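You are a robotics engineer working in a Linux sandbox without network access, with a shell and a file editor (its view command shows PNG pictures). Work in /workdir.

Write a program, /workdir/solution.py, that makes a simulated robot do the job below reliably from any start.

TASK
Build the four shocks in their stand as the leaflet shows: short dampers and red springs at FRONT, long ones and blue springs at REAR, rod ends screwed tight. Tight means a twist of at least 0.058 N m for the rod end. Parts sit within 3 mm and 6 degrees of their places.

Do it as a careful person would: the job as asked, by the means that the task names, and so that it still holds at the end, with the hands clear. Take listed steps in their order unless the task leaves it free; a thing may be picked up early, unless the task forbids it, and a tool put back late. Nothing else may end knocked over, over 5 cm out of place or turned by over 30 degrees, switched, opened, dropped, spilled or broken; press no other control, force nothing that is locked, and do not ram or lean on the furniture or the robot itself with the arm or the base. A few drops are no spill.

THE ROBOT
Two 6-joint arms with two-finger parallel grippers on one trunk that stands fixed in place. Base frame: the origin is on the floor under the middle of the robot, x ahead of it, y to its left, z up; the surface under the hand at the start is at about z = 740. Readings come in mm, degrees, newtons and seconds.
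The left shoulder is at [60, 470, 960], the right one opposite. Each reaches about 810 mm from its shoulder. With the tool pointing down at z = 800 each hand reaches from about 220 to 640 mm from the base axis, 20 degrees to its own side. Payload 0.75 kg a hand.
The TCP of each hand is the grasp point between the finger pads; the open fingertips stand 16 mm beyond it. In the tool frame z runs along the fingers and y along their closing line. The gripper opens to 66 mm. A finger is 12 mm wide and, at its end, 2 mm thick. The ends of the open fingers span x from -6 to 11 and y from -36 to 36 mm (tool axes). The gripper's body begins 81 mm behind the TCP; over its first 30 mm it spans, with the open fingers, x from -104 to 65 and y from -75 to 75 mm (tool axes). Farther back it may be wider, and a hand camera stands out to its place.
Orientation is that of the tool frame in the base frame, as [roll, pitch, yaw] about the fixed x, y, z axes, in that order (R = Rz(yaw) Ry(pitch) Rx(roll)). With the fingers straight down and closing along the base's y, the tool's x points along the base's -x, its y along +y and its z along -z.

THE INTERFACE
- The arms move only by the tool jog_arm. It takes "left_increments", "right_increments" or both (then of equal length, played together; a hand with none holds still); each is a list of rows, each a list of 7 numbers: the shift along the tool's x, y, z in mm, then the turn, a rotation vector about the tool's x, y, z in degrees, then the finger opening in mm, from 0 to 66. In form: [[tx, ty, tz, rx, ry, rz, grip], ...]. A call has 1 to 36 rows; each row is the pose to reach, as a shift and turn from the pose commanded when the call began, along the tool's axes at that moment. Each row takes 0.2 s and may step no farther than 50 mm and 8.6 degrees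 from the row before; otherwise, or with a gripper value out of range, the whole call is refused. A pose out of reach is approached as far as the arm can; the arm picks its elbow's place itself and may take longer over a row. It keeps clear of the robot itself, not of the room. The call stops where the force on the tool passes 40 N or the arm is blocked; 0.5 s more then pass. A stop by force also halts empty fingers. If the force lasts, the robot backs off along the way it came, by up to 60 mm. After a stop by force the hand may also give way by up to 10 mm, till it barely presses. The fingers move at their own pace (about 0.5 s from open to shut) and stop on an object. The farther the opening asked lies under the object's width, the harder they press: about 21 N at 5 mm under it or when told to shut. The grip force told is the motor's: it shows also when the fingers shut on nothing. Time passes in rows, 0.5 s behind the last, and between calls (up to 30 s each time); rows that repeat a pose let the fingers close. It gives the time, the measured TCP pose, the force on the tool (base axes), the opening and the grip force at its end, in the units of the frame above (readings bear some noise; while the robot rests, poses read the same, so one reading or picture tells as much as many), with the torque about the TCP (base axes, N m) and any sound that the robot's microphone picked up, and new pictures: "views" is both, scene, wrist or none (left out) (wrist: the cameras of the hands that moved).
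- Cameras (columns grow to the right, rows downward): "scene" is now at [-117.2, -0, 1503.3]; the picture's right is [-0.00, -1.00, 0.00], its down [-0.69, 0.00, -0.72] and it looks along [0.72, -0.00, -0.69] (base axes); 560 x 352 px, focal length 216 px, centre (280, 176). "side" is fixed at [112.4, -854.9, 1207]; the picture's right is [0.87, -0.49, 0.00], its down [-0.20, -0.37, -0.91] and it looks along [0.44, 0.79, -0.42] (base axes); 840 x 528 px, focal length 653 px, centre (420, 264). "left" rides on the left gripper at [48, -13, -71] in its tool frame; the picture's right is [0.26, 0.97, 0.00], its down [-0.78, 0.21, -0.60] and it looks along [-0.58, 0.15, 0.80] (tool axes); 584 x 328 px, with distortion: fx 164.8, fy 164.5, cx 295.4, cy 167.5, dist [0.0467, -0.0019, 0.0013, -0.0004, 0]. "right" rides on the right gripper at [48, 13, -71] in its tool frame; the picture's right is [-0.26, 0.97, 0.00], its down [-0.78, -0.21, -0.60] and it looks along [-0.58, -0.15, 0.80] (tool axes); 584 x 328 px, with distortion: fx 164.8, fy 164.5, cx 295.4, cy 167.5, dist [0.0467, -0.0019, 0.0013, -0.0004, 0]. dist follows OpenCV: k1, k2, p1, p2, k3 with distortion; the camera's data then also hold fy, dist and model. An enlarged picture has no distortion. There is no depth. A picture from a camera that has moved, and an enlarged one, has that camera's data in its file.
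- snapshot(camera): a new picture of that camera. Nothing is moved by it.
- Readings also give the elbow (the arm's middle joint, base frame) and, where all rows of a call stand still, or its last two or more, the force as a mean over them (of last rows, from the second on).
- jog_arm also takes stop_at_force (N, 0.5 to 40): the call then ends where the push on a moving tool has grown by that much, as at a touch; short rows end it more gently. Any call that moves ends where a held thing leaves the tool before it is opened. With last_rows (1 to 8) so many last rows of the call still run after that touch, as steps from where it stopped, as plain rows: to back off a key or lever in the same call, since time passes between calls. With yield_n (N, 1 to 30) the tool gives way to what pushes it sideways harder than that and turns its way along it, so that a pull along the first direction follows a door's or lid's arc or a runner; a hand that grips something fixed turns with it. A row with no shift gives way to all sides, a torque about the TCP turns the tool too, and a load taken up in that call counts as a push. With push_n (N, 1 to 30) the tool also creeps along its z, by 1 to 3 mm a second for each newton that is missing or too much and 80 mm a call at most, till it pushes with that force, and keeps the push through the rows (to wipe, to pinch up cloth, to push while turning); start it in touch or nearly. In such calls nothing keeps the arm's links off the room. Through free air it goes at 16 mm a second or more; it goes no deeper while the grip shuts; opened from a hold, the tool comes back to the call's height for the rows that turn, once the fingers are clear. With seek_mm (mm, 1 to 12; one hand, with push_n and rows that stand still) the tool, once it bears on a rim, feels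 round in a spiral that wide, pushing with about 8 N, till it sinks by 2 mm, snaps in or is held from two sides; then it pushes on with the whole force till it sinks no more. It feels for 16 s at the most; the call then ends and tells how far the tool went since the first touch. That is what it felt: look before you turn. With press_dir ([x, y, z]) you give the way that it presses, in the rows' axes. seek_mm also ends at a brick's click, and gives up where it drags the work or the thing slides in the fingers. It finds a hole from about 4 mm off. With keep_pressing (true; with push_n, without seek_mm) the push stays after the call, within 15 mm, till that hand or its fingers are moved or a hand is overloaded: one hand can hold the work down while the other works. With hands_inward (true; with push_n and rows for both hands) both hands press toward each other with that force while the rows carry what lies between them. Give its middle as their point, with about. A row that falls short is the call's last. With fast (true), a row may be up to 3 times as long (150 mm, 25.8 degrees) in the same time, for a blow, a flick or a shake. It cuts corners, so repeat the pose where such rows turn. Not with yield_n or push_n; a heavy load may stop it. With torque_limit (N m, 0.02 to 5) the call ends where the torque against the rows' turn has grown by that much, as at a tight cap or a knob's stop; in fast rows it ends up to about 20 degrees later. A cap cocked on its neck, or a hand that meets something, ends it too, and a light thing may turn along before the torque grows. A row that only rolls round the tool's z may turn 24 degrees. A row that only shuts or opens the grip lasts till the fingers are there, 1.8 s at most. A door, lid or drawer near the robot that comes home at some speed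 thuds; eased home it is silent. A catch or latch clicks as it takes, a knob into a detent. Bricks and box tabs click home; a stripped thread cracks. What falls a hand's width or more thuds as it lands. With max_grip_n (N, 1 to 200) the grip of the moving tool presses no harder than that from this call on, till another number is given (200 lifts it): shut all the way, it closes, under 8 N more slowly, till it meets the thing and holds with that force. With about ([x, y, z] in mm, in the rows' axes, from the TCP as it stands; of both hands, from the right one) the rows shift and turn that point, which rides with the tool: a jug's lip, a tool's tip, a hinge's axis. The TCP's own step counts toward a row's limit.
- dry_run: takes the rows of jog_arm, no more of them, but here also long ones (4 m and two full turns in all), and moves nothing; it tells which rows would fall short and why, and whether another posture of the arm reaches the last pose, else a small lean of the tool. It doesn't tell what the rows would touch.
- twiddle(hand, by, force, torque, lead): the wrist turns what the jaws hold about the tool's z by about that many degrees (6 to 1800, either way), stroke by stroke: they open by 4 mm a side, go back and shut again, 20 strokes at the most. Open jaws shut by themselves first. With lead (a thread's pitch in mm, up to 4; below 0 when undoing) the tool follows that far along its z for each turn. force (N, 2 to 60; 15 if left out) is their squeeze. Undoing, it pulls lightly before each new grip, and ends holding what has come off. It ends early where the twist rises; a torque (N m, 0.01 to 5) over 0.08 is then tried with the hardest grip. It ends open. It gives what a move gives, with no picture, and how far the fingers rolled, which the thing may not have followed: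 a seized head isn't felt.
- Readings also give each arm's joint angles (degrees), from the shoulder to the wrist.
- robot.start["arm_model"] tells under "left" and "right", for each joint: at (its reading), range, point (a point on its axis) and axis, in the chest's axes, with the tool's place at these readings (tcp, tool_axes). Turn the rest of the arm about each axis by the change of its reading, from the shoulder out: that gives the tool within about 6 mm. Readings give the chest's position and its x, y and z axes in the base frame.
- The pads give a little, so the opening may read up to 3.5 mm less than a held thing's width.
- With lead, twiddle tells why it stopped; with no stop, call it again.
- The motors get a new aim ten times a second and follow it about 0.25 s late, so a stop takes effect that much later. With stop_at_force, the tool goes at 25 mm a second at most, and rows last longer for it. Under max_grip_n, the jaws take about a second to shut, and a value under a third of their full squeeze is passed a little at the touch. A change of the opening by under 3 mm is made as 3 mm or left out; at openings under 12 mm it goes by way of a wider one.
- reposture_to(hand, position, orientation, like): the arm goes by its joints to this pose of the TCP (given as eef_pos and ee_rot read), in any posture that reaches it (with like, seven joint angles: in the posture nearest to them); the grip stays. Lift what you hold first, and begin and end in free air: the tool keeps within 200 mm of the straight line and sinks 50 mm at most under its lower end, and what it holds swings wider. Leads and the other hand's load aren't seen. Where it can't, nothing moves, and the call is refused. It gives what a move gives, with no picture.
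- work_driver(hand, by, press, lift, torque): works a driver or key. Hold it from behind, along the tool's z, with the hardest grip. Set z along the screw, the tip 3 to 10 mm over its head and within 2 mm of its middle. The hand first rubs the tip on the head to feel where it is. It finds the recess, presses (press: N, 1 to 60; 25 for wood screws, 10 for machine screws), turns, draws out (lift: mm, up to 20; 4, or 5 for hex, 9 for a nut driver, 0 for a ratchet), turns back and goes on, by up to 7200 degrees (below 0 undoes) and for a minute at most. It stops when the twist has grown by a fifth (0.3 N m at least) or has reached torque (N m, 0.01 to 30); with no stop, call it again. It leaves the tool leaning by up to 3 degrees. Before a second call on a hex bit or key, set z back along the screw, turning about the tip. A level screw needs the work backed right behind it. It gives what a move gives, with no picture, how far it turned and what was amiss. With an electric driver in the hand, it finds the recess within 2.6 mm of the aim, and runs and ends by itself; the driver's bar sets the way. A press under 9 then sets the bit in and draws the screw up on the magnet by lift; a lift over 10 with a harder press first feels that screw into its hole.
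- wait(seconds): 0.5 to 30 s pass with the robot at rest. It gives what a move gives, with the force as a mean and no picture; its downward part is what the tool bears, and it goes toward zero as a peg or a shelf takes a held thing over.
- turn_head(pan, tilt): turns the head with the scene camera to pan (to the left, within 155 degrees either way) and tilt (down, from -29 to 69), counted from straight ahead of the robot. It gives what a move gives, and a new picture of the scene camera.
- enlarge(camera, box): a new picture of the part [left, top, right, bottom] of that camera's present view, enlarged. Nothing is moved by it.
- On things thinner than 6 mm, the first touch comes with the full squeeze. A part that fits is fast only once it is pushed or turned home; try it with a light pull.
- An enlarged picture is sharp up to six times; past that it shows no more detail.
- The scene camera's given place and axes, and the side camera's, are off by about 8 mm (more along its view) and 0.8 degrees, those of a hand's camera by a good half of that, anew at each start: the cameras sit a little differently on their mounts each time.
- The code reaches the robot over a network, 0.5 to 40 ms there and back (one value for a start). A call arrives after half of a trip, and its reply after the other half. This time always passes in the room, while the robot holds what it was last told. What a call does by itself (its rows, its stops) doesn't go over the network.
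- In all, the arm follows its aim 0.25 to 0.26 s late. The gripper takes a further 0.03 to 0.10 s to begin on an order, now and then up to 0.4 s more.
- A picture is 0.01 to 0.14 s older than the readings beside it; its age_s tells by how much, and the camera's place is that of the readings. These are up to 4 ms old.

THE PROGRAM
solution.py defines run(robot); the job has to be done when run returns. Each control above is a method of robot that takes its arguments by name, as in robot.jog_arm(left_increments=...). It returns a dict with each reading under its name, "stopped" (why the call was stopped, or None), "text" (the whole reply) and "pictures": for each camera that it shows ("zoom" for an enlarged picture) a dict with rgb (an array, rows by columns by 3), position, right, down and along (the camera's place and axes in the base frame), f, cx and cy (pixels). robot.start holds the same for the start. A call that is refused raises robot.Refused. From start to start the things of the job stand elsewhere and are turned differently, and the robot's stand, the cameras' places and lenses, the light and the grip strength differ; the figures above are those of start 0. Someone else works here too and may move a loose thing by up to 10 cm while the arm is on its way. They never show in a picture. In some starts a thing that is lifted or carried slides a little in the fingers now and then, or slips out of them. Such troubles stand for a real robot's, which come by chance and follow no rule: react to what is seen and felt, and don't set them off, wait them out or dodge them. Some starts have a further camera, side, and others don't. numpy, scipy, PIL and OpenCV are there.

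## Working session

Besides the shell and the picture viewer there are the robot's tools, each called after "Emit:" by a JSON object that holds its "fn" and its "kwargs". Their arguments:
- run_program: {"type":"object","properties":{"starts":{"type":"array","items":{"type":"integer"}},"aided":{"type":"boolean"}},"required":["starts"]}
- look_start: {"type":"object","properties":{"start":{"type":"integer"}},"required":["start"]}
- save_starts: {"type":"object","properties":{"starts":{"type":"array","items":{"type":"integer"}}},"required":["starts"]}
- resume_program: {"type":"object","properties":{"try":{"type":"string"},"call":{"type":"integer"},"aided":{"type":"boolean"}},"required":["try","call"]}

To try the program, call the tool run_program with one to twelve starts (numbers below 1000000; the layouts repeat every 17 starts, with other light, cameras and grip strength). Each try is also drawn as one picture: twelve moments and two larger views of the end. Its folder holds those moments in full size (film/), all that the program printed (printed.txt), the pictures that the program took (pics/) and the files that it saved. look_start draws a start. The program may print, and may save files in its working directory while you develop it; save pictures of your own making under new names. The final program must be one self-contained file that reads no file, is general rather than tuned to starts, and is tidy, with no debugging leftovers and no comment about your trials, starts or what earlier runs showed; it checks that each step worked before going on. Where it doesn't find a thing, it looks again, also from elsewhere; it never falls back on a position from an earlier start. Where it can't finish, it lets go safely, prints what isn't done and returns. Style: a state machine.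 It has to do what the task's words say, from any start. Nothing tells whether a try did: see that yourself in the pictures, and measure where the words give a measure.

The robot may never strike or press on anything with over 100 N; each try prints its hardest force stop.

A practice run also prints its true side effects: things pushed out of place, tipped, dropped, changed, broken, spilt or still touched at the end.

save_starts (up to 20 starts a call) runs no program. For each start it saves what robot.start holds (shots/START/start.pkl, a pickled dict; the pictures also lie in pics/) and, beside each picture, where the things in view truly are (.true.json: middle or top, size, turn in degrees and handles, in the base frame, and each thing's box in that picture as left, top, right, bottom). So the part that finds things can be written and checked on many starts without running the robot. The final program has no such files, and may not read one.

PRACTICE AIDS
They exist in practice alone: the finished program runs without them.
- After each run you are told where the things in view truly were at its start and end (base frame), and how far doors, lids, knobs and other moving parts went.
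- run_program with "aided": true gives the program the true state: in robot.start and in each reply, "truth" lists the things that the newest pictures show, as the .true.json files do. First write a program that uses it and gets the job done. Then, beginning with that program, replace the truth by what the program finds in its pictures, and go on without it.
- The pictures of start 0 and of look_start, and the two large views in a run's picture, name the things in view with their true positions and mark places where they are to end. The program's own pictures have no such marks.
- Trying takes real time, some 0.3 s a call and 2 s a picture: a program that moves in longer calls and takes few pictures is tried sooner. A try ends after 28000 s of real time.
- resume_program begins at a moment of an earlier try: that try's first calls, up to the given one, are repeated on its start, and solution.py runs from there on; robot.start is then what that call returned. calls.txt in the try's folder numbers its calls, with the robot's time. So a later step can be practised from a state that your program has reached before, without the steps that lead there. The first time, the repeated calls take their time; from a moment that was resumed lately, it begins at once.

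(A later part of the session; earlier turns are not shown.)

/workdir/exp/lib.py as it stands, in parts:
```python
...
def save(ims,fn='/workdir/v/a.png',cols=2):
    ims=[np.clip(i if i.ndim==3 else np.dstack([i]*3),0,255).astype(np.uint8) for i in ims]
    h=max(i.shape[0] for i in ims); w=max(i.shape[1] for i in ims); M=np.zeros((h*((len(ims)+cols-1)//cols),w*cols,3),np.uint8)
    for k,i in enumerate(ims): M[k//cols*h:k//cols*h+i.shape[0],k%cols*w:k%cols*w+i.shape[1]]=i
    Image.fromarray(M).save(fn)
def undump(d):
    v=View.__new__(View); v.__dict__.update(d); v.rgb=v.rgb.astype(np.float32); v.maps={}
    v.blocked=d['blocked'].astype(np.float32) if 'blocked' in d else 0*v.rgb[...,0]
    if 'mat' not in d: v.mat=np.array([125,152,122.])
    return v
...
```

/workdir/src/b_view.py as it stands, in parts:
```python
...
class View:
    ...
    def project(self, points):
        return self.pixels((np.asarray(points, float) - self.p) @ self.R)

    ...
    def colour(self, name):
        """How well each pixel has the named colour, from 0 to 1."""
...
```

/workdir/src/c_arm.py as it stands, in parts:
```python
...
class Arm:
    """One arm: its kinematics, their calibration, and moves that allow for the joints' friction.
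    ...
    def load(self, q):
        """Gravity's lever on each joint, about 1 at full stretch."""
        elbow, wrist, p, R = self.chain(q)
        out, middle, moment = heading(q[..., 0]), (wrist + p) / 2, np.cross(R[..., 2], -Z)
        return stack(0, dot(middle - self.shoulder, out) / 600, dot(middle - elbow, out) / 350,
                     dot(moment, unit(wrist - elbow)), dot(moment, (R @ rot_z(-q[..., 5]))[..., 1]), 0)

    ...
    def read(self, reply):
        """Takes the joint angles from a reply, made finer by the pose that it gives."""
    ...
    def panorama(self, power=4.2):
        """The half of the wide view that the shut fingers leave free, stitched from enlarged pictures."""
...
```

Emit:
{"fn": "run_program", "kwargs": {"starts": [0,1,2,3,4,5,6,7,8]}}

```text
start 0: the program ran to its end; ended at 130 s after 154 calls; force stops 0; side effects: none; picture: runs/033_start0/film.png
truly, at the start (base frame, mm): short damper middle [596.0, 191.0, 801.0], turned -100.0 degrees; red spring middle [484.0, 225.0, 769.0], turned -122.0 degrees; spring cup middle [481.0, -481.0, 747.0], turned -16.0 degrees; short damper middle [597.0, 287.0, 801.0], turned -93.0 degrees; red spring middle [359.0, 242.0, 769.0], turned -51.0 degrees; spring cup middle [553.0, -74.0, 747.0], turned 103.0 degrees; long damper middle [596.0, 239.0, 809.0], turned -86.0 degrees; blue spring middle [400.0, 164.0, 777.0], turned 67.0 degrees; spring cup middle [305.0, -265.0, 747.0], turned -77.0 degrees; long damper middle [595.0, 143.0, 809.0], turned -79.0 degrees; blue spring middle [509.0, 155.0, 777.0], turned 105.0 degrees; spring cup middle [447.0, -57.0, 747.0], turned -5.0 degrees; rod end middle [545.0, -289.0, 766.0], turned -97.0 degrees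; rod end middle [549.0, -331.0, 766.0], turned -87.0 degrees; rod end middle [553.0, -372.0, 766.0], turned -77.0 degrees; rod end middle [579.0, -476.0, 745.0], turned -148.0 degrees
truly, at the end (base frame, mm): short damper middle [596.0, 191.0, 801.0], turned -100.0 degrees; red spring middle [484.0, 225.0, 769.0], turned -122.0 degrees; spring cup middle [481.0, -481.0, 747.0], turned -16.0 degrees; short damper middle [597.0, 287.0, 801.0], turned -93.0 degrees; red spring middle [359.0, 242.0, 769.0], turned -51.0 degrees; spring cup middle [553.0, -74.0, 747.0], turned 103.0 degrees; long damper middle [596.0, 239.0, 809.0], turned -86.0 degrees; blue spring middle [400.0, 164.0, 777.0], turned 67.0 degrees; spring cup middle [305.0, -265.0, 747.0], turned -77.0 degrees; long damper middle [595.0, 143.0, 809.0], turned -79.0 degrees; blue spring middle [509.0, 155.0, 777.0], turned 105.0 degrees; spring cup middle [447.0, -57.0, 747.0], turned -5.0 degrees; rod end middle [545.0, -289.0, 766.0], turned -97.0 degrees; rod end middle [549.0, -331.0, 766.0], turned -87.0 degrees; rod end middle [553.0, -372.0, 766.0], turned -77.0 degrees; rod end middle [579.0, -476.0, 745.0], turned -148.0 degrees
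[] 1.6 [-2.  1.  2.] [] 1.9 [-2.  1.  1.] 0.1 0.1 0.1 0.1 0.1 0.1

start 1: the program ran to its end; ended at 131 s after 154 calls; force stops 0; side effects: none; picture: runs/033_start1/film.png
truly, at the start (base frame, mm): short damper middle [596.0, 293.0, 801.0], turned -102.0 degrees; red spring middle [441.0, 344.0, 769.0], turned -120.0 degrees; spring cup middle [392.0, -359.0, 747.0], turned -53.0 degrees; short damper middle [600.0, 389.0, 801.0], turned -95.0 degrees; red spring middle [374.0, 322.0, 769.0], turned -57.0 degrees; spring cup middle [597.0, -228.0, 747.0], turned -47.0 degrees; long damper middle [598.0, 341.0, 809.0], turned -88.0 degrees; blue spring middle [344.0, 189.0, 777.0], turned 20.0 degrees; spring cup middle [602.0, 122.0, 747.0], turned -13.0 degrees; long damper middle [594.0, 245.0, 809.0], turned -81.0 degrees; blue spring middle [425.0, 287.0, 777.0], turned -10.0 degrees; spring cup middle [417.0, -38.0, 747.0], turned 115.0 degrees; rod end middle [522.0, -143.0, 766.0], turned -97.0 degrees; rod end middle [526.0, -185.0, 766.0], turned -87.0 degrees; rod end middle [512.0, -223.0, 759.0], turned -139.0 degrees; rod end middle [516.0, -313.0, 745.0], turned 177.0 degrees
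truly, at the end (base frame, mm): short damper middle [596.0, 293.0, 801.0], turned -102.0 degrees; red spring middle [441.0, 344.0, 769.0], turned -120.0 degrees; spring cup middle [392.0, -359.0, 747.0], turned -53.0 degrees; short damper middle [600.0, 389.0, 801.0], turned -95.0 degrees; red spring middle [374.0, 322.0, 769.0], turned -57.0 degrees; spring cup middle [597.0, -228.0, 747.0], turned -47.0 degrees; long damper middle [598.0, 341.0, 809.0], turned -88.0 degrees; blue spring middle [344.0, 189.0, 777.0], turned 20.0 degrees; spring cup middle [602.0, 122.0, 747.0], turned -13.0 degrees; long damper middle [594.0, 245.0, 809.0], turned -81.0 degrees; blue spring middle [425.0, 287.0, 777.0], turned -10.0 degrees; spring cup middle [417.0, -38.0, 747.0], turned 115.0 degrees; rod end middle [522.0, -143.0, 766.0], turned -97.0 degrees; rod end middle [526.0, -185.0, 766.0], turned -87.0 degrees; rod end middle [512.0, -223.0, 759.0], turned -139.0 degrees; rod end middle [516.0, -313.0, 745.0], turned 177.0 degrees
[] 1.5 [0. 0. 0.] [] 1.3 [ 1.  1. -0.] 0.1 0.1 0.1 0.1 0.1 0.1

start 2: the program ran to its end; ended at 128 s after 154 calls; force stops 0; side effects: none; picture: runs/033_start2/film.png
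truly, at the start (base frame, mm): short damper middle [579.0, 208.0, 801.0], turned -92.0 degrees; red spring middle [384.0, 177.0, 769.0], turned -61.0 degrees; spring cup middle [573.0, 73.0, 747.0], turned 161.0 degrees; short damper middle [567.0, 303.0, 801.0], turned -85.0 degrees; red spring middle [529.0, 420.0, 769.0], turned 0.0 degrees; spring cup middle [566.0, -348.0, 747.0], turned 82.0 degrees; long damper middle [573.0, 255.0, 809.0], turned -78.0 degrees; blue spring middle [450.0, 200.0, 777.0], turned 44.0 degrees; spring cup middle [317.0, -309.0, 747.0], turned 107.0 degrees; long damper middle [585.0, 160.0, 809.0], turned -71.0 degrees; blue spring middle [351.0, 360.0, 777.0], turned 151.0 degrees; spring cup middle [449.0, -130.0, 747.0], turned -70.0 degrees; rod end middle [632.0, -136.0, 759.0], turned -139.0 degrees; rod end middle [627.0, -195.0, 766.0], turned -96.0 degrees; rod end middle [624.0, -237.0, 766.0], turned -86.0 degrees; rod end middle [619.0, -311.0, 747.0], turned 170.0 degrees
truly, at the end (base frame, mm): short damper middle [579.0, 208.0, 801.0], turned -92.0 degrees; red spring middle [384.0, 177.0, 769.0], turned -61.0 degrees; spring cup middle [573.0, 73.0, 747.0], turned 161.0 degrees; short damper middle [567.0, 303.0, 801.0], turned -85.0 degrees; red spring middle [529.0, 420.0, 769.0], turned 0.0 degrees; spring cup middle [566.0, -348.0, 747.0], turned 82.0 degrees; long damper middle [573.0, 255.0, 809.0], turned -78.0 degrees; blue spring middle [450.0, 200.0, 777.0], turned 44.0 degrees; spring cup middle [317.0, -309.0, 747.0], turned 107.0 degrees; long damper middle [585.0, 160.0, 809.0], turned -71.0 degrees; blue spring middle [351.0, 360.0, 777.0], turned 151.0 degrees; spring cup middle [449.0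, -130.0, 747.0], turned -70.0 degrees; rod end middle [632.0, -136.0, 759.0], turned -139.0 degrees; rod end middle [627.0, -195.0, 766.0], turned -96.0 degrees; rod end middle [624.0, -237.0, 766.0], turned -86.0 degrees; rod end middle [619.0, -311.0, 747.0], turned 170.0 degrees
[] 1.1 [-8. -2.  1.] [] 1.1 [ 0. -2. -0.] 0.1 0.1 0.1 0.0 0.1 0.1

start 3: the program ran to its end; ended at 126 s after 154 calls; force stops 0; side effects: none; picture: runs/033_start3/film.png
truly, at the start (base frame, mm): short damper middle [605.0, 248.0, 801.0], turned -100.0 degrees; red spring middle [645.0, 128.0, 769.0], turned -111.0 degrees; spring cup middle [712.0, -239.0, 747.0], turned 115.0 degrees; short damper middle [606.0, 344.0, 801.0], turned -93.0 degrees; red spring middle [503.0, 310.0, 769.0], turned 16.0 degrees; spring cup middle [496.0, 50.0, 747.0], turned 97.0 degrees; long damper middle [605.0, 296.0, 809.0], turned -86.0 degrees; blue spring middle [425.0, 101.0, 777.0], turned 51.0 degrees; spring cup middle [389.0, -129.0, 747.0], turned 166.0 degrees; long damper middle [604.0, 200.0, 809.0], turned -79.0 degrees; blue spring middle [468.0, 249.0, 777.0], turned 110.0 degrees; spring cup middle [518.0, -366.0, 747.0], turned 93.0 degrees; rod end middle [573.0, -176.0, 766.0], turned -80.0 degrees; rod end middle [597.0, -200.0, 759.0], turned 76.0 degrees; rod end middle [631.0, -299.0, 759.0], turned -52.0 degrees; rod end middle [625.0, -433.0, 745.0], turned 135.0 degrees
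truly, at the end (base frame, mm): short damper middle [605.0, 248.0, 801.0], turned -100.0 degrees; red spring middle [645.0, 128.0, 769.0], turned -111.0 degrees; spring cup middle [712.0, -239.0, 747.0], turned 115.0 degrees; short damper middle [606.0, 344.0, 801.0], turned -93.0 degrees; red spring middle [503.0, 310.0, 769.0], turned 16.0 degrees; spring cup middle [496.0, 50.0, 747.0], turned 97.0 degrees; long damper middle [605.0, 296.0, 809.0], turned -86.0 degrees; blue spring middle [425.0, 101.0, 777.0], turned 51.0 degrees; spring cup middle [389.0, -129.0, 747.0], turned 166.0 degrees; long damper middle [604.0, 200.0, 809.0], turned -79.0 degrees; blue spring middle [468.0, 249.0, 777.0], turned 110.0 degrees; spring cup middle [518.0, -366.0, 747.0], turned 93.0 degrees; rod end middle [573.0, -176.0, 766.0], turned -80.0 degrees; rod end middle [597.0, -200.0, 759.0], turned 76.0 degrees; rod end middle [631.0, -299.0, 759.0], turned -52.0 degrees; rod end middle [625.0, -433.0, 745.0], turned 135.0 degrees
[] 1.9 [4. 0. 1.] [] 1.4 [-3. -1.  1.] 0.1 0.2 0.1 0.1 0.0 0.2

start 4: the program ran to its end; ended at 126 s after 154 calls; force stops 0; side effects: none; picture: runs/033_start4/film.png
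truly, at the start (base frame, mm): short damper middle [558.0, 305.0, 801.0], turned -107.0 degrees; red spring middle [455.0, 241.0, 769.0], turned -96.0 degrees; spring cup middle [752.0, -324.0, 747.0], turned -158.0 degrees; short damper middle [571.0, 400.0, 801.0], turned -100.0 degrees; red spring middle [446.0, 366.0, 769.0], turned -53.0 degrees; spring cup middle [408.0, -44.0, 747.0], turned 144.0 degrees; long damper middle [564.0, 353.0, 809.0], turned -93.0 degrees; blue spring middle [376.0, 173.0, 777.0], turned 156.0 degrees; spring cup middle [561.0, 25.0, 747.0], turned -175.0 degrees; long damper middle [551.0, 258.0, 809.0], turned -86.0 degrees; blue spring middle [437.0, 304.0, 777.0], turned 113.0 degrees; spring cup middle [582.0, -346.0, 747.0], turned -107.0 degrees; rod end middle [577.0, -62.0, 745.0], turned 161.0 degrees; rod end middle [576.0, -85.0, 745.0], turned -108.0 degrees; rod end middle [509.0, -242.0, 766.0], turned -52.0 degrees; rod end middle [530.0, -278.0, 766.0], turned -42.0 degrees
truly, at the end (base frame, mm): short damper middle [558.0, 305.0, 801.0], turned -107.0 degrees; red spring middle [455.0, 241.0, 769.0], turned -96.0 degrees; spring cup middle [752.0, -324.0, 747.0], turned -158.0 degrees; short damper middle [571.0, 400.0, 801.0], turned -100.0 degrees; red spring middle [446.0, 366.0, 769.0], turned -53.0 degrees; spring cup middle [408.0, -44.0, 747.0], turned 144.0 degrees; long damper middle [564.0, 353.0, 809.0], turned -93.0 degrees; blue spring middle [376.0, 173.0, 777.0], turned 156.0 degrees; spring cup middle [561.0, 25.0, 747.0], turned -175.0 degrees; long damper middle [551.0, 258.0, 809.0], turned -86.0 degrees; blue spring middle [437.0, 304.0, 777.0], turned 113.0 degrees; spring cup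 middle [582.0, -346.0, 747.0], turned -107.0 degrees; rod end middle [577.0, -62.0, 745.0], turned 161.0 degrees; rod end middle [576.0, -85.0, 745.0], turned -108.0 degrees; rod end middle [509.0, -242.0, 766.0], turned -52.0 degrees; rod end middle [530.0, -278.0, 766.0], turned -42.0 degrees
[] 1.3 [4. 3. 1.] [] 2.7 [ 6.  1. -0.] 0.1 0.0 0.0 0.0 0.0 0.1

start 5: the program ran to its end; ended at 129 s after 154 calls; force stops 0; side effects: none; picture: runs/033_start5/film.png
truly, at the start (base frame, mm): short damper middle [585.0, 357.0, 801.0], turned -91.0 degrees; red spring middle [439.0, 236.0, 769.0], turned 78.0 degrees; spring cup middle [498.0, -60.0, 747.0], turned 93.0 degrees; short damper middle [572.0, 452.0, 801.0], turned -84.0 degrees; red spring middle [377.0, 372.0, 769.0], turned -39.0 degrees; spring cup middle [476.0, -146.0, 747.0], turned 128.0 degrees; long damper middle [578.0, 405.0, 809.0], turned -77.0 degrees; blue spring middle [391.0, 185.0, 777.0], turned 170.0 degrees; spring cup middle [326.0, 25.0, 747.0], turned 74.0 degrees; long damper middle [591.0, 310.0, 809.0], turned -70.0 degrees; blue spring middle [471.0, 393.0, 777.0], turned 84.0 degrees; spring cup middle [409.0, 54.0, 747.0], turned 172.0 degrees; rod end middle [586.0, -134.0, 766.0], turned -98.0 degrees; rod end middle [589.0, -176.0, 766.0], turned -88.0 degrees; rod end middle [592.0, -218.0, 766.0], turned -78.0 degrees; rod end middle [595.0, -260.0, 766.0], turned -68.0 degrees
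truly, at the end (base frame, mm): short damper middle [585.0, 357.0, 801.0], turned -91.0 degrees; red spring middle [439.0, 236.0, 769.0], turned 78.0 degrees; spring cup middle [498.0, -60.0, 747.0], turned 93.0 degrees; short damper middle [572.0, 452.0, 801.0], turned -84.0 degrees; red spring middle [377.0, 372.0, 769.0], turned -39.0 degrees; spring cup middle [476.0, -146.0, 747.0], turned 128.0 degrees; long damper middle [578.0, 405.0, 809.0], turned -77.0 degrees; blue spring middle [391.0, 185.0, 777.0], turned 170.0 degrees; spring cup middle [326.0, 25.0, 747.0], turned 74.0 degrees; long damper middle [591.0, 310.0, 809.0], turned -70.0 degrees; blue spring middle [471.0, 393.0, 777.0], turned 84.0 degrees; spring cup middle [409.0, 54.0, 747.0], turned 172.0 degrees; rod end middle [586.0, -134.0, 766.0], turned -98.0 degrees; rod end middle [589.0, -176.0, 766.0], turned -88.0 degrees; rod end middle [592.0, -218.0, 766.0], turned -78.0 degrees; rod end middle [595.0, -260.0, 766.0], turned -68.0 degrees
[] 1.4 [-2.  4.  1.] [] 1.5 [ 8.  4. -0.] 0.2 0.0 0.1 0.0 0.1 0.1

start 6: the program ran to its end; ended at 125 s after 154 calls; force stops 0; side effects: none; picture: runs/033_start6/film.png
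truly, at the start (base frame, mm): short damper middle [586.0, 290.0, 801.0], turned -98.0 degrees; red spring middle [507.0, 216.0, 769.0], turned -60.0 degrees; spring cup middle [445.0, 44.0, 747.0], turned -109.0 degrees; short damper middle [585.0, 386.0, 801.0], turned -91.0 degrees; red spring middle [505.0, 410.0, 769.0], turned 6.0 degrees; spring cup middle [571.0, -100.0, 747.0], turned 92.0 degrees; long damper middle [586.0, 338.0, 809.0], turned -84.0 degrees; blue spring middle [566.0, 143.0, 777.0], turned 73.0 degrees; spring cup middle [502.0, -365.0, 747.0], turned -138.0 degrees; long damper middle [586.0, 242.0, 809.0], turned -77.0 degrees; blue spring middle [556.0, 187.0, 777.0], turned 96.0 degrees; spring cup middle [561.0, -222.0, 747.0], turned 30.0 degrees; rod end middle [575.0, -165.0, 745.0], turned -156.0 degrees; rod end middle [712.0, -203.0, 759.0], turned -8.0 degrees; rod end middle [692.0, -248.0, 766.0], turned -120.0 degrees; rod end middle [574.0, -355.0, 745.0], turned 47.0 degrees
truly, at the end (base frame, mm): short damper middle [586.0, 290.0, 801.0], turned -98.0 degrees; red spring middle [507.0, 216.0, 769.0], turned -60.0 degrees; spring cup middle [445.0, 44.0, 747.0], turned -109.0 degrees; short damper middle [585.0, 386.0, 801.0], turned -91.0 degrees; red spring middle [505.0, 410.0, 769.0], turned 6.0 degrees; spring cup middle [571.0, -100.0, 747.0], turned 92.0 degrees; long damper middle [586.0, 338.0, 809.0], turned -84.0 degrees; blue spring middle [566.0, 143.0, 777.0], turned 73.0 degrees; spring cup middle [502.0, -365.0, 747.0], turned -138.0 degrees; long damper middle [586.0, 242.0, 809.0], turned -77.0 degrees; blue spring middle [556.0, 187.0, 777.0], turned 96.0 degrees; spring cup middle [561.0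, -222.0, 747.0], turned 30.0 degrees; rod end middle [575.0, -165.0, 745.0], turned -156.0 degrees; rod end middle [712.0, -203.0, 759.0], turned -8.0 degrees; rod end middle [692.0, -248.0, 766.0], turned -120.0 degrees; rod end middle [574.0, -355.0, 745.0], turned 47.0 degrees
[] 1.8 [-5.  1.  1.] [] 1.2 [4. 2. 2.] 0.1 0.1 0.1 0.1 0.1 0.1

start 7: the program ran to its end; ended at 126 s after 154 calls; force stops 0; side effects: none; picture: runs/033_start7/film.png
truly, at the start (base frame, mm): short damper middle [598.0, 239.0, 801.0], turned -91.0 degrees; red spring middle [522.0, 267.0, 769.0], turned -67.0 degrees; spring cup middle [329.0, -97.0, 747.0], turned -126.0 degrees; short damper middle [584.0, 334.0, 801.0], turned -84.0 degrees; red spring middle [409.0, 357.0, 769.0], turned -47.0 degrees; spring cup middle [610.0, 57.0, 747.0], turned 163.0 degrees; long damper middle [591.0, 287.0, 809.0], turned -77.0 degrees; blue spring middle [387.0, 135.0, 777.0], turned 64.0 degrees; spring cup middle [596.0, -66.0, 747.0], turned 43.0 degrees; long damper middle [605.0, 192.0, 809.0], turned -70.0 degrees; blue spring middle [357.0, 257.0, 777.0], turned 121.0 degrees; spring cup middle [444.0, -13.0, 747.0], turned 38.0 degrees; rod end middle [642.0, -85.0, 747.0], turned -51.0 degrees; rod end middle [578.0, -235.0, 759.0], turned 104.0 degrees; rod end middle [542.0, -266.0, 759.0], turned -98.0 degrees; rod end middle [526.0, -295.0, 766.0], turned -99.0 degrees
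truly, at the end (base frame, mm): short damper middle [598.0, 239.0, 801.0], turned -91.0 degrees; red spring middle [522.0, 267.0, 769.0], turned -67.0 degrees; spring cup middle [329.0, -97.0, 747.0], turned -126.0 degrees; short damper middle [584.0, 334.0, 801.0], turned -84.0 degrees; red spring middle [409.0, 357.0, 769.0], turned -47.0 degrees; spring cup middle [610.0, 57.0, 747.0], turned 163.0 degrees; long damper middle [591.0, 287.0, 809.0], turned -77.0 degrees; blue spring middle [387.0, 135.0, 777.0], turned 64.0 degrees; spring cup middle [596.0, -66.0, 747.0], turned 43.0 degrees; long damper middle [605.0, 192.0, 809.0], turned -70.0 degrees; blue spring middle [357.0, 257.0, 777.0], turned 121.0 degrees; spring cup middle [444.0, -13.0, 747.0], turned 38.0 degrees; rod end middle [642.0, -85.0, 747.0], turned -51.0 degrees; rod end middle [578.0, -235.0, 759.0], turned 104.0 degrees; rod end middle [542.0, -266.0, 759.0], turned -98.0 degrees; rod end middle [526.0, -295.0, 766.0], turned -99.0 degrees
[] 1.8 [ 3. -1.  1.] [] 1.0 [ 2. -1.  0.] 0.2 0.1 0.1 0.1 0.1 0.0

start 8: the program ran to its end; ended at 126 s after 154 calls; force stops 0; side effects: none; picture: runs/033_start8/film.png
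truly, at the start (base frame, mm): short damper middle [575.0, 283.0, 801.0], turned -110.0 degrees; red spring middle [498.0, 290.0, 769.0], turned -73.0 degrees; spring cup middle [291.0, -203.0, 747.0], turned -137.0 degrees; short damper middle [594.0, 377.0, 801.0], turned -103.0 degrees; red spring middle [438.0, 369.0, 769.0], turned -56.0 degrees; spring cup middle [536.0, -354.0, 747.0], turned -136.0 degrees; long damper middle [584.0, 330.0, 809.0], turned -96.0 degrees; blue spring middle [385.0, 242.0, 777.0], turned 131.0 degrees; spring cup middle [476.0, -359.0, 747.0], turned 169.0 degrees; long damper middle [566.0, 236.0, 809.0], turned -89.0 degrees; blue spring middle [454.0, 240.0, 777.0], turned 118.0 degrees; spring cup middle [575.0, 25.0, 747.0], turned 7.0 degrees; rod end middle [567.0, -134.0, 766.0], turned -140.0 degrees; rod end middle [542.0, -167.0, 766.0], turned -130.0 degrees; rod end middle [516.0, -200.0, 766.0], turned -120.0 degrees; rod end middle [608.0, -350.0, 745.0], turned -116.0 degrees
truly, at the end (base frame, mm): short damper middle [575.0, 283.0, 801.0], turned -110.0 degrees; red spring middle [498.0, 290.0, 769.0], turned -73.0 degrees; spring cup middle [291.0, -203.0, 747.0], turned -137.0 degrees; short damper middle [594.0, 377.0, 801.0], turned -103.0 degrees; red spring middle [438.0, 369.0, 769.0], turned -56.0 degrees; spring cup middle [536.0, -354.0, 747.0], turned -136.0 degrees; long damper middle [584.0, 330.0, 809.0], turned -96.0 degrees; blue spring middle [385.0, 242.0, 777.0], turned 131.0 degrees; spring cup middle [476.0, -359.0, 747.0], turned 169.0 degrees; long damper middle [566.0, 236.0, 809.0], turned -89.0 degrees; blue spring middle [454.0, 240.0, 777.0], turned 118.0 degrees; spring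 cup middle [575.0, 25.0, 747.0], turned 7.0 degrees; rod end middle [567.0, -134.0, 766.0], turned -140.0 degrees; rod end middle [542.0, -167.0, 766.0], turned -130.0 degrees; rod end middle [516.0, -200.0, 766.0], turned -120.0 degrees; rod end middle [608.0, -350.0, 745.0], turned -116.0 degrees
[] 1.3 [-4. -3.  0.] [] 1.4 [-1.  1. -0.] 0.2 0.1 0.1 0.1 0.1 0.1
```

```bash
cd /workdir; du -sh runs/0[34]*; python3 - <<'EOF'
exec(open('/workdir/exp/lib.py').read())
o=pickle.load(open(glob.glob('runs/*_start7/pano.pkl')[0],'rb'))
save([cv2.resize((o[k,j]['rgb']+o[k,j]['blocked'][...,None]*np.array([0,0,40.]))[::-1,::-1],None,fx=.38,fy=.38,interpolation=cv2.INTER_AREA) for j in range(3) for k in('left','right')],cols=2)
EOF
```

```text
8.1M	runs/030_start0
11M	runs/031_start3
34M	runs/032_start3
76M	runs/033_start0
76M	runs/033_start1
74M	runs/033_start2
79M	runs/033_start3
75M	runs/033_start4
75M	runs/033_start5
75M	runs/033_start6
79M	runs/033_start7
73M	runs/033_start8
```

View /workdir/v/a.png

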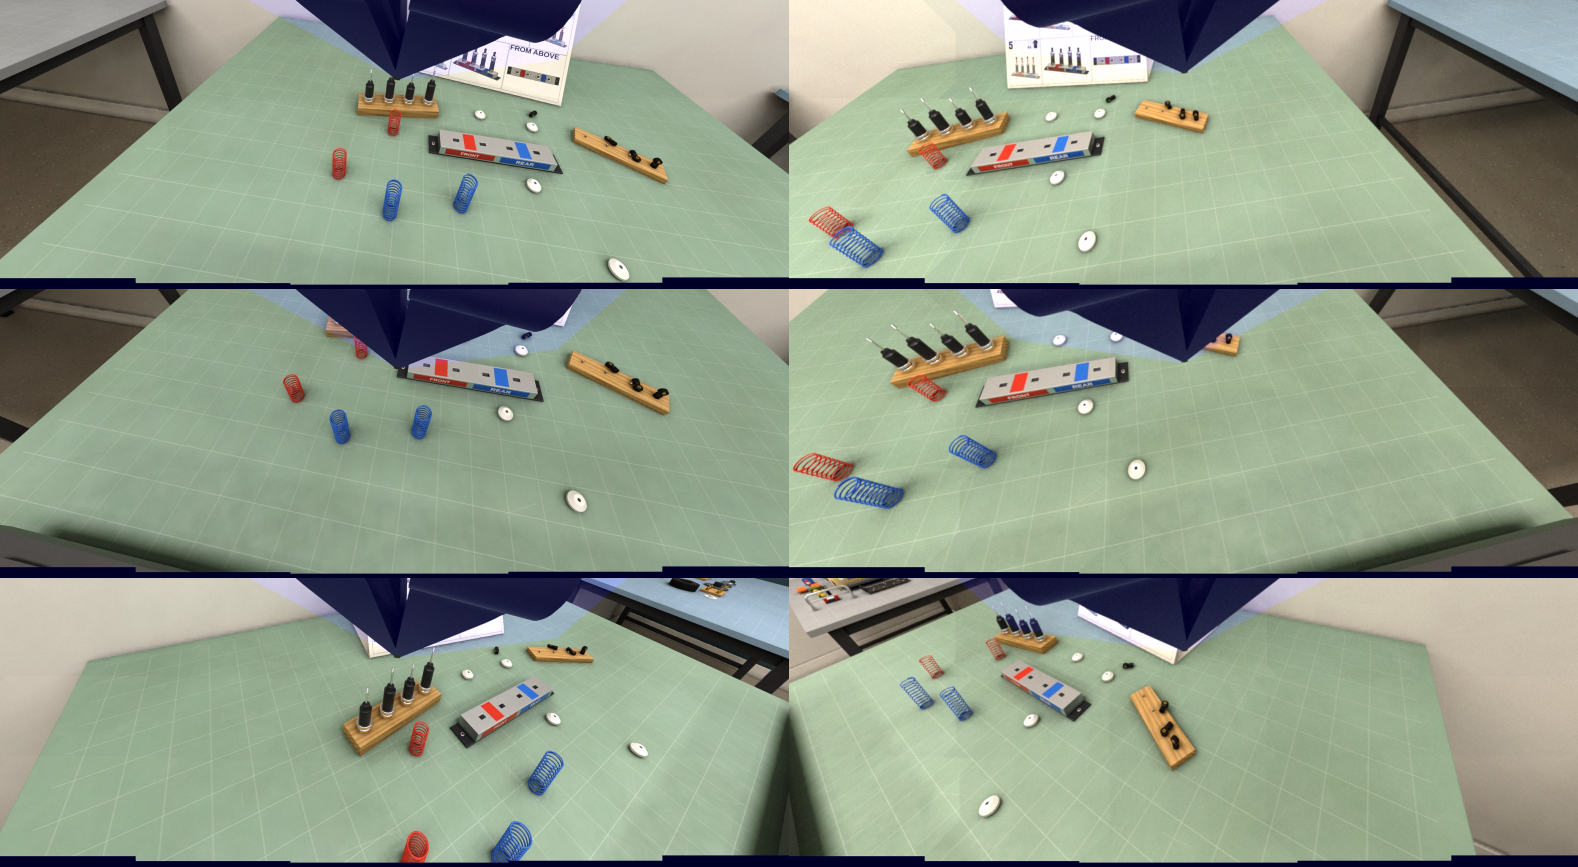

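```bash
cd /workdir
cat >> exp/lib.py <<'EOF'
def pano(n,ks=(0,)):
    o=pickle.load(open(sorted(glob.glob('/workdir/runs/*_start%d/pano.pkl'%n))[-1],'rb')); return [undump(o[s,k]) for k in ks for s in('left','right')],o['cal']
def cmap(v):
    C=dict(black=(255,0,255),white=(255,255,255),red=(255,0,0),blue=(0,80,255),wood=(200,150,0),mat=(0,70,0))
    return sum(v.colour(k)[...,None]*np.array(c) for k,c in C.items())
EOF
python3 - <<'EOF'
exec(open('/workdir/exp/lib.py').read())
ims=[]
for n in range(9):
    V,_=pano(n); print(n,[v.mat for v in V])
    if n in(2,3,7,8):
        v=V[n%2]; c=v.project(np.array([540,-20,0.])).astype(int); sl=(slice(max(c[1]-170,0),c[1]+170),slice(c[0]-400,c[0]+400))
        ims+=[v.rgb[sl][::-1,::-1],cmap(v)[sl][::-1,::-1]]
save(ims,cols=2)
EOF
```

```text
0 [array([143.36, 162.88, 136.  ], dtype=float32), array([158.48, 180.68, 152.96], dtype=float32)]
1 [array([128.16, 145.06, 119.56], dtype=float32), array([133.64, 151.64, 126.2 ], dtype=float32)]
2 [array([122.52, 146.32, 127.12], dtype=float32), array([125.2 , 144.6 , 121.48], dtype=float32)]
3 [array([105.8 , 123.92, 105.04], dtype=float32), array([123.08, 151.24, 130.44], dtype=float32)]
4 [array([147.44, 178.68, 162.6 ], dtype=float32), array([152.88, 179.36, 158.34], dtype=float32)]
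5 [array([140.28, 162.72, 137.92], dtype=float32), array([166.64, 192.12, 161.56], dtype=float32)]
6 [array([131.52, 148.84, 119.56], dtype=float32), array([115.32, 133.28, 110.64], dtype=float32)]
7 [array([156.6 , 178.66, 152.52], dtype=float32), array([175.74, 196.14, 162.46], dtype=float32)]
8 [array([108.82, 135.16, 119.76], dtype=float32), array([118.6 , 143.64, 122.  ], dtype=float32)]
```

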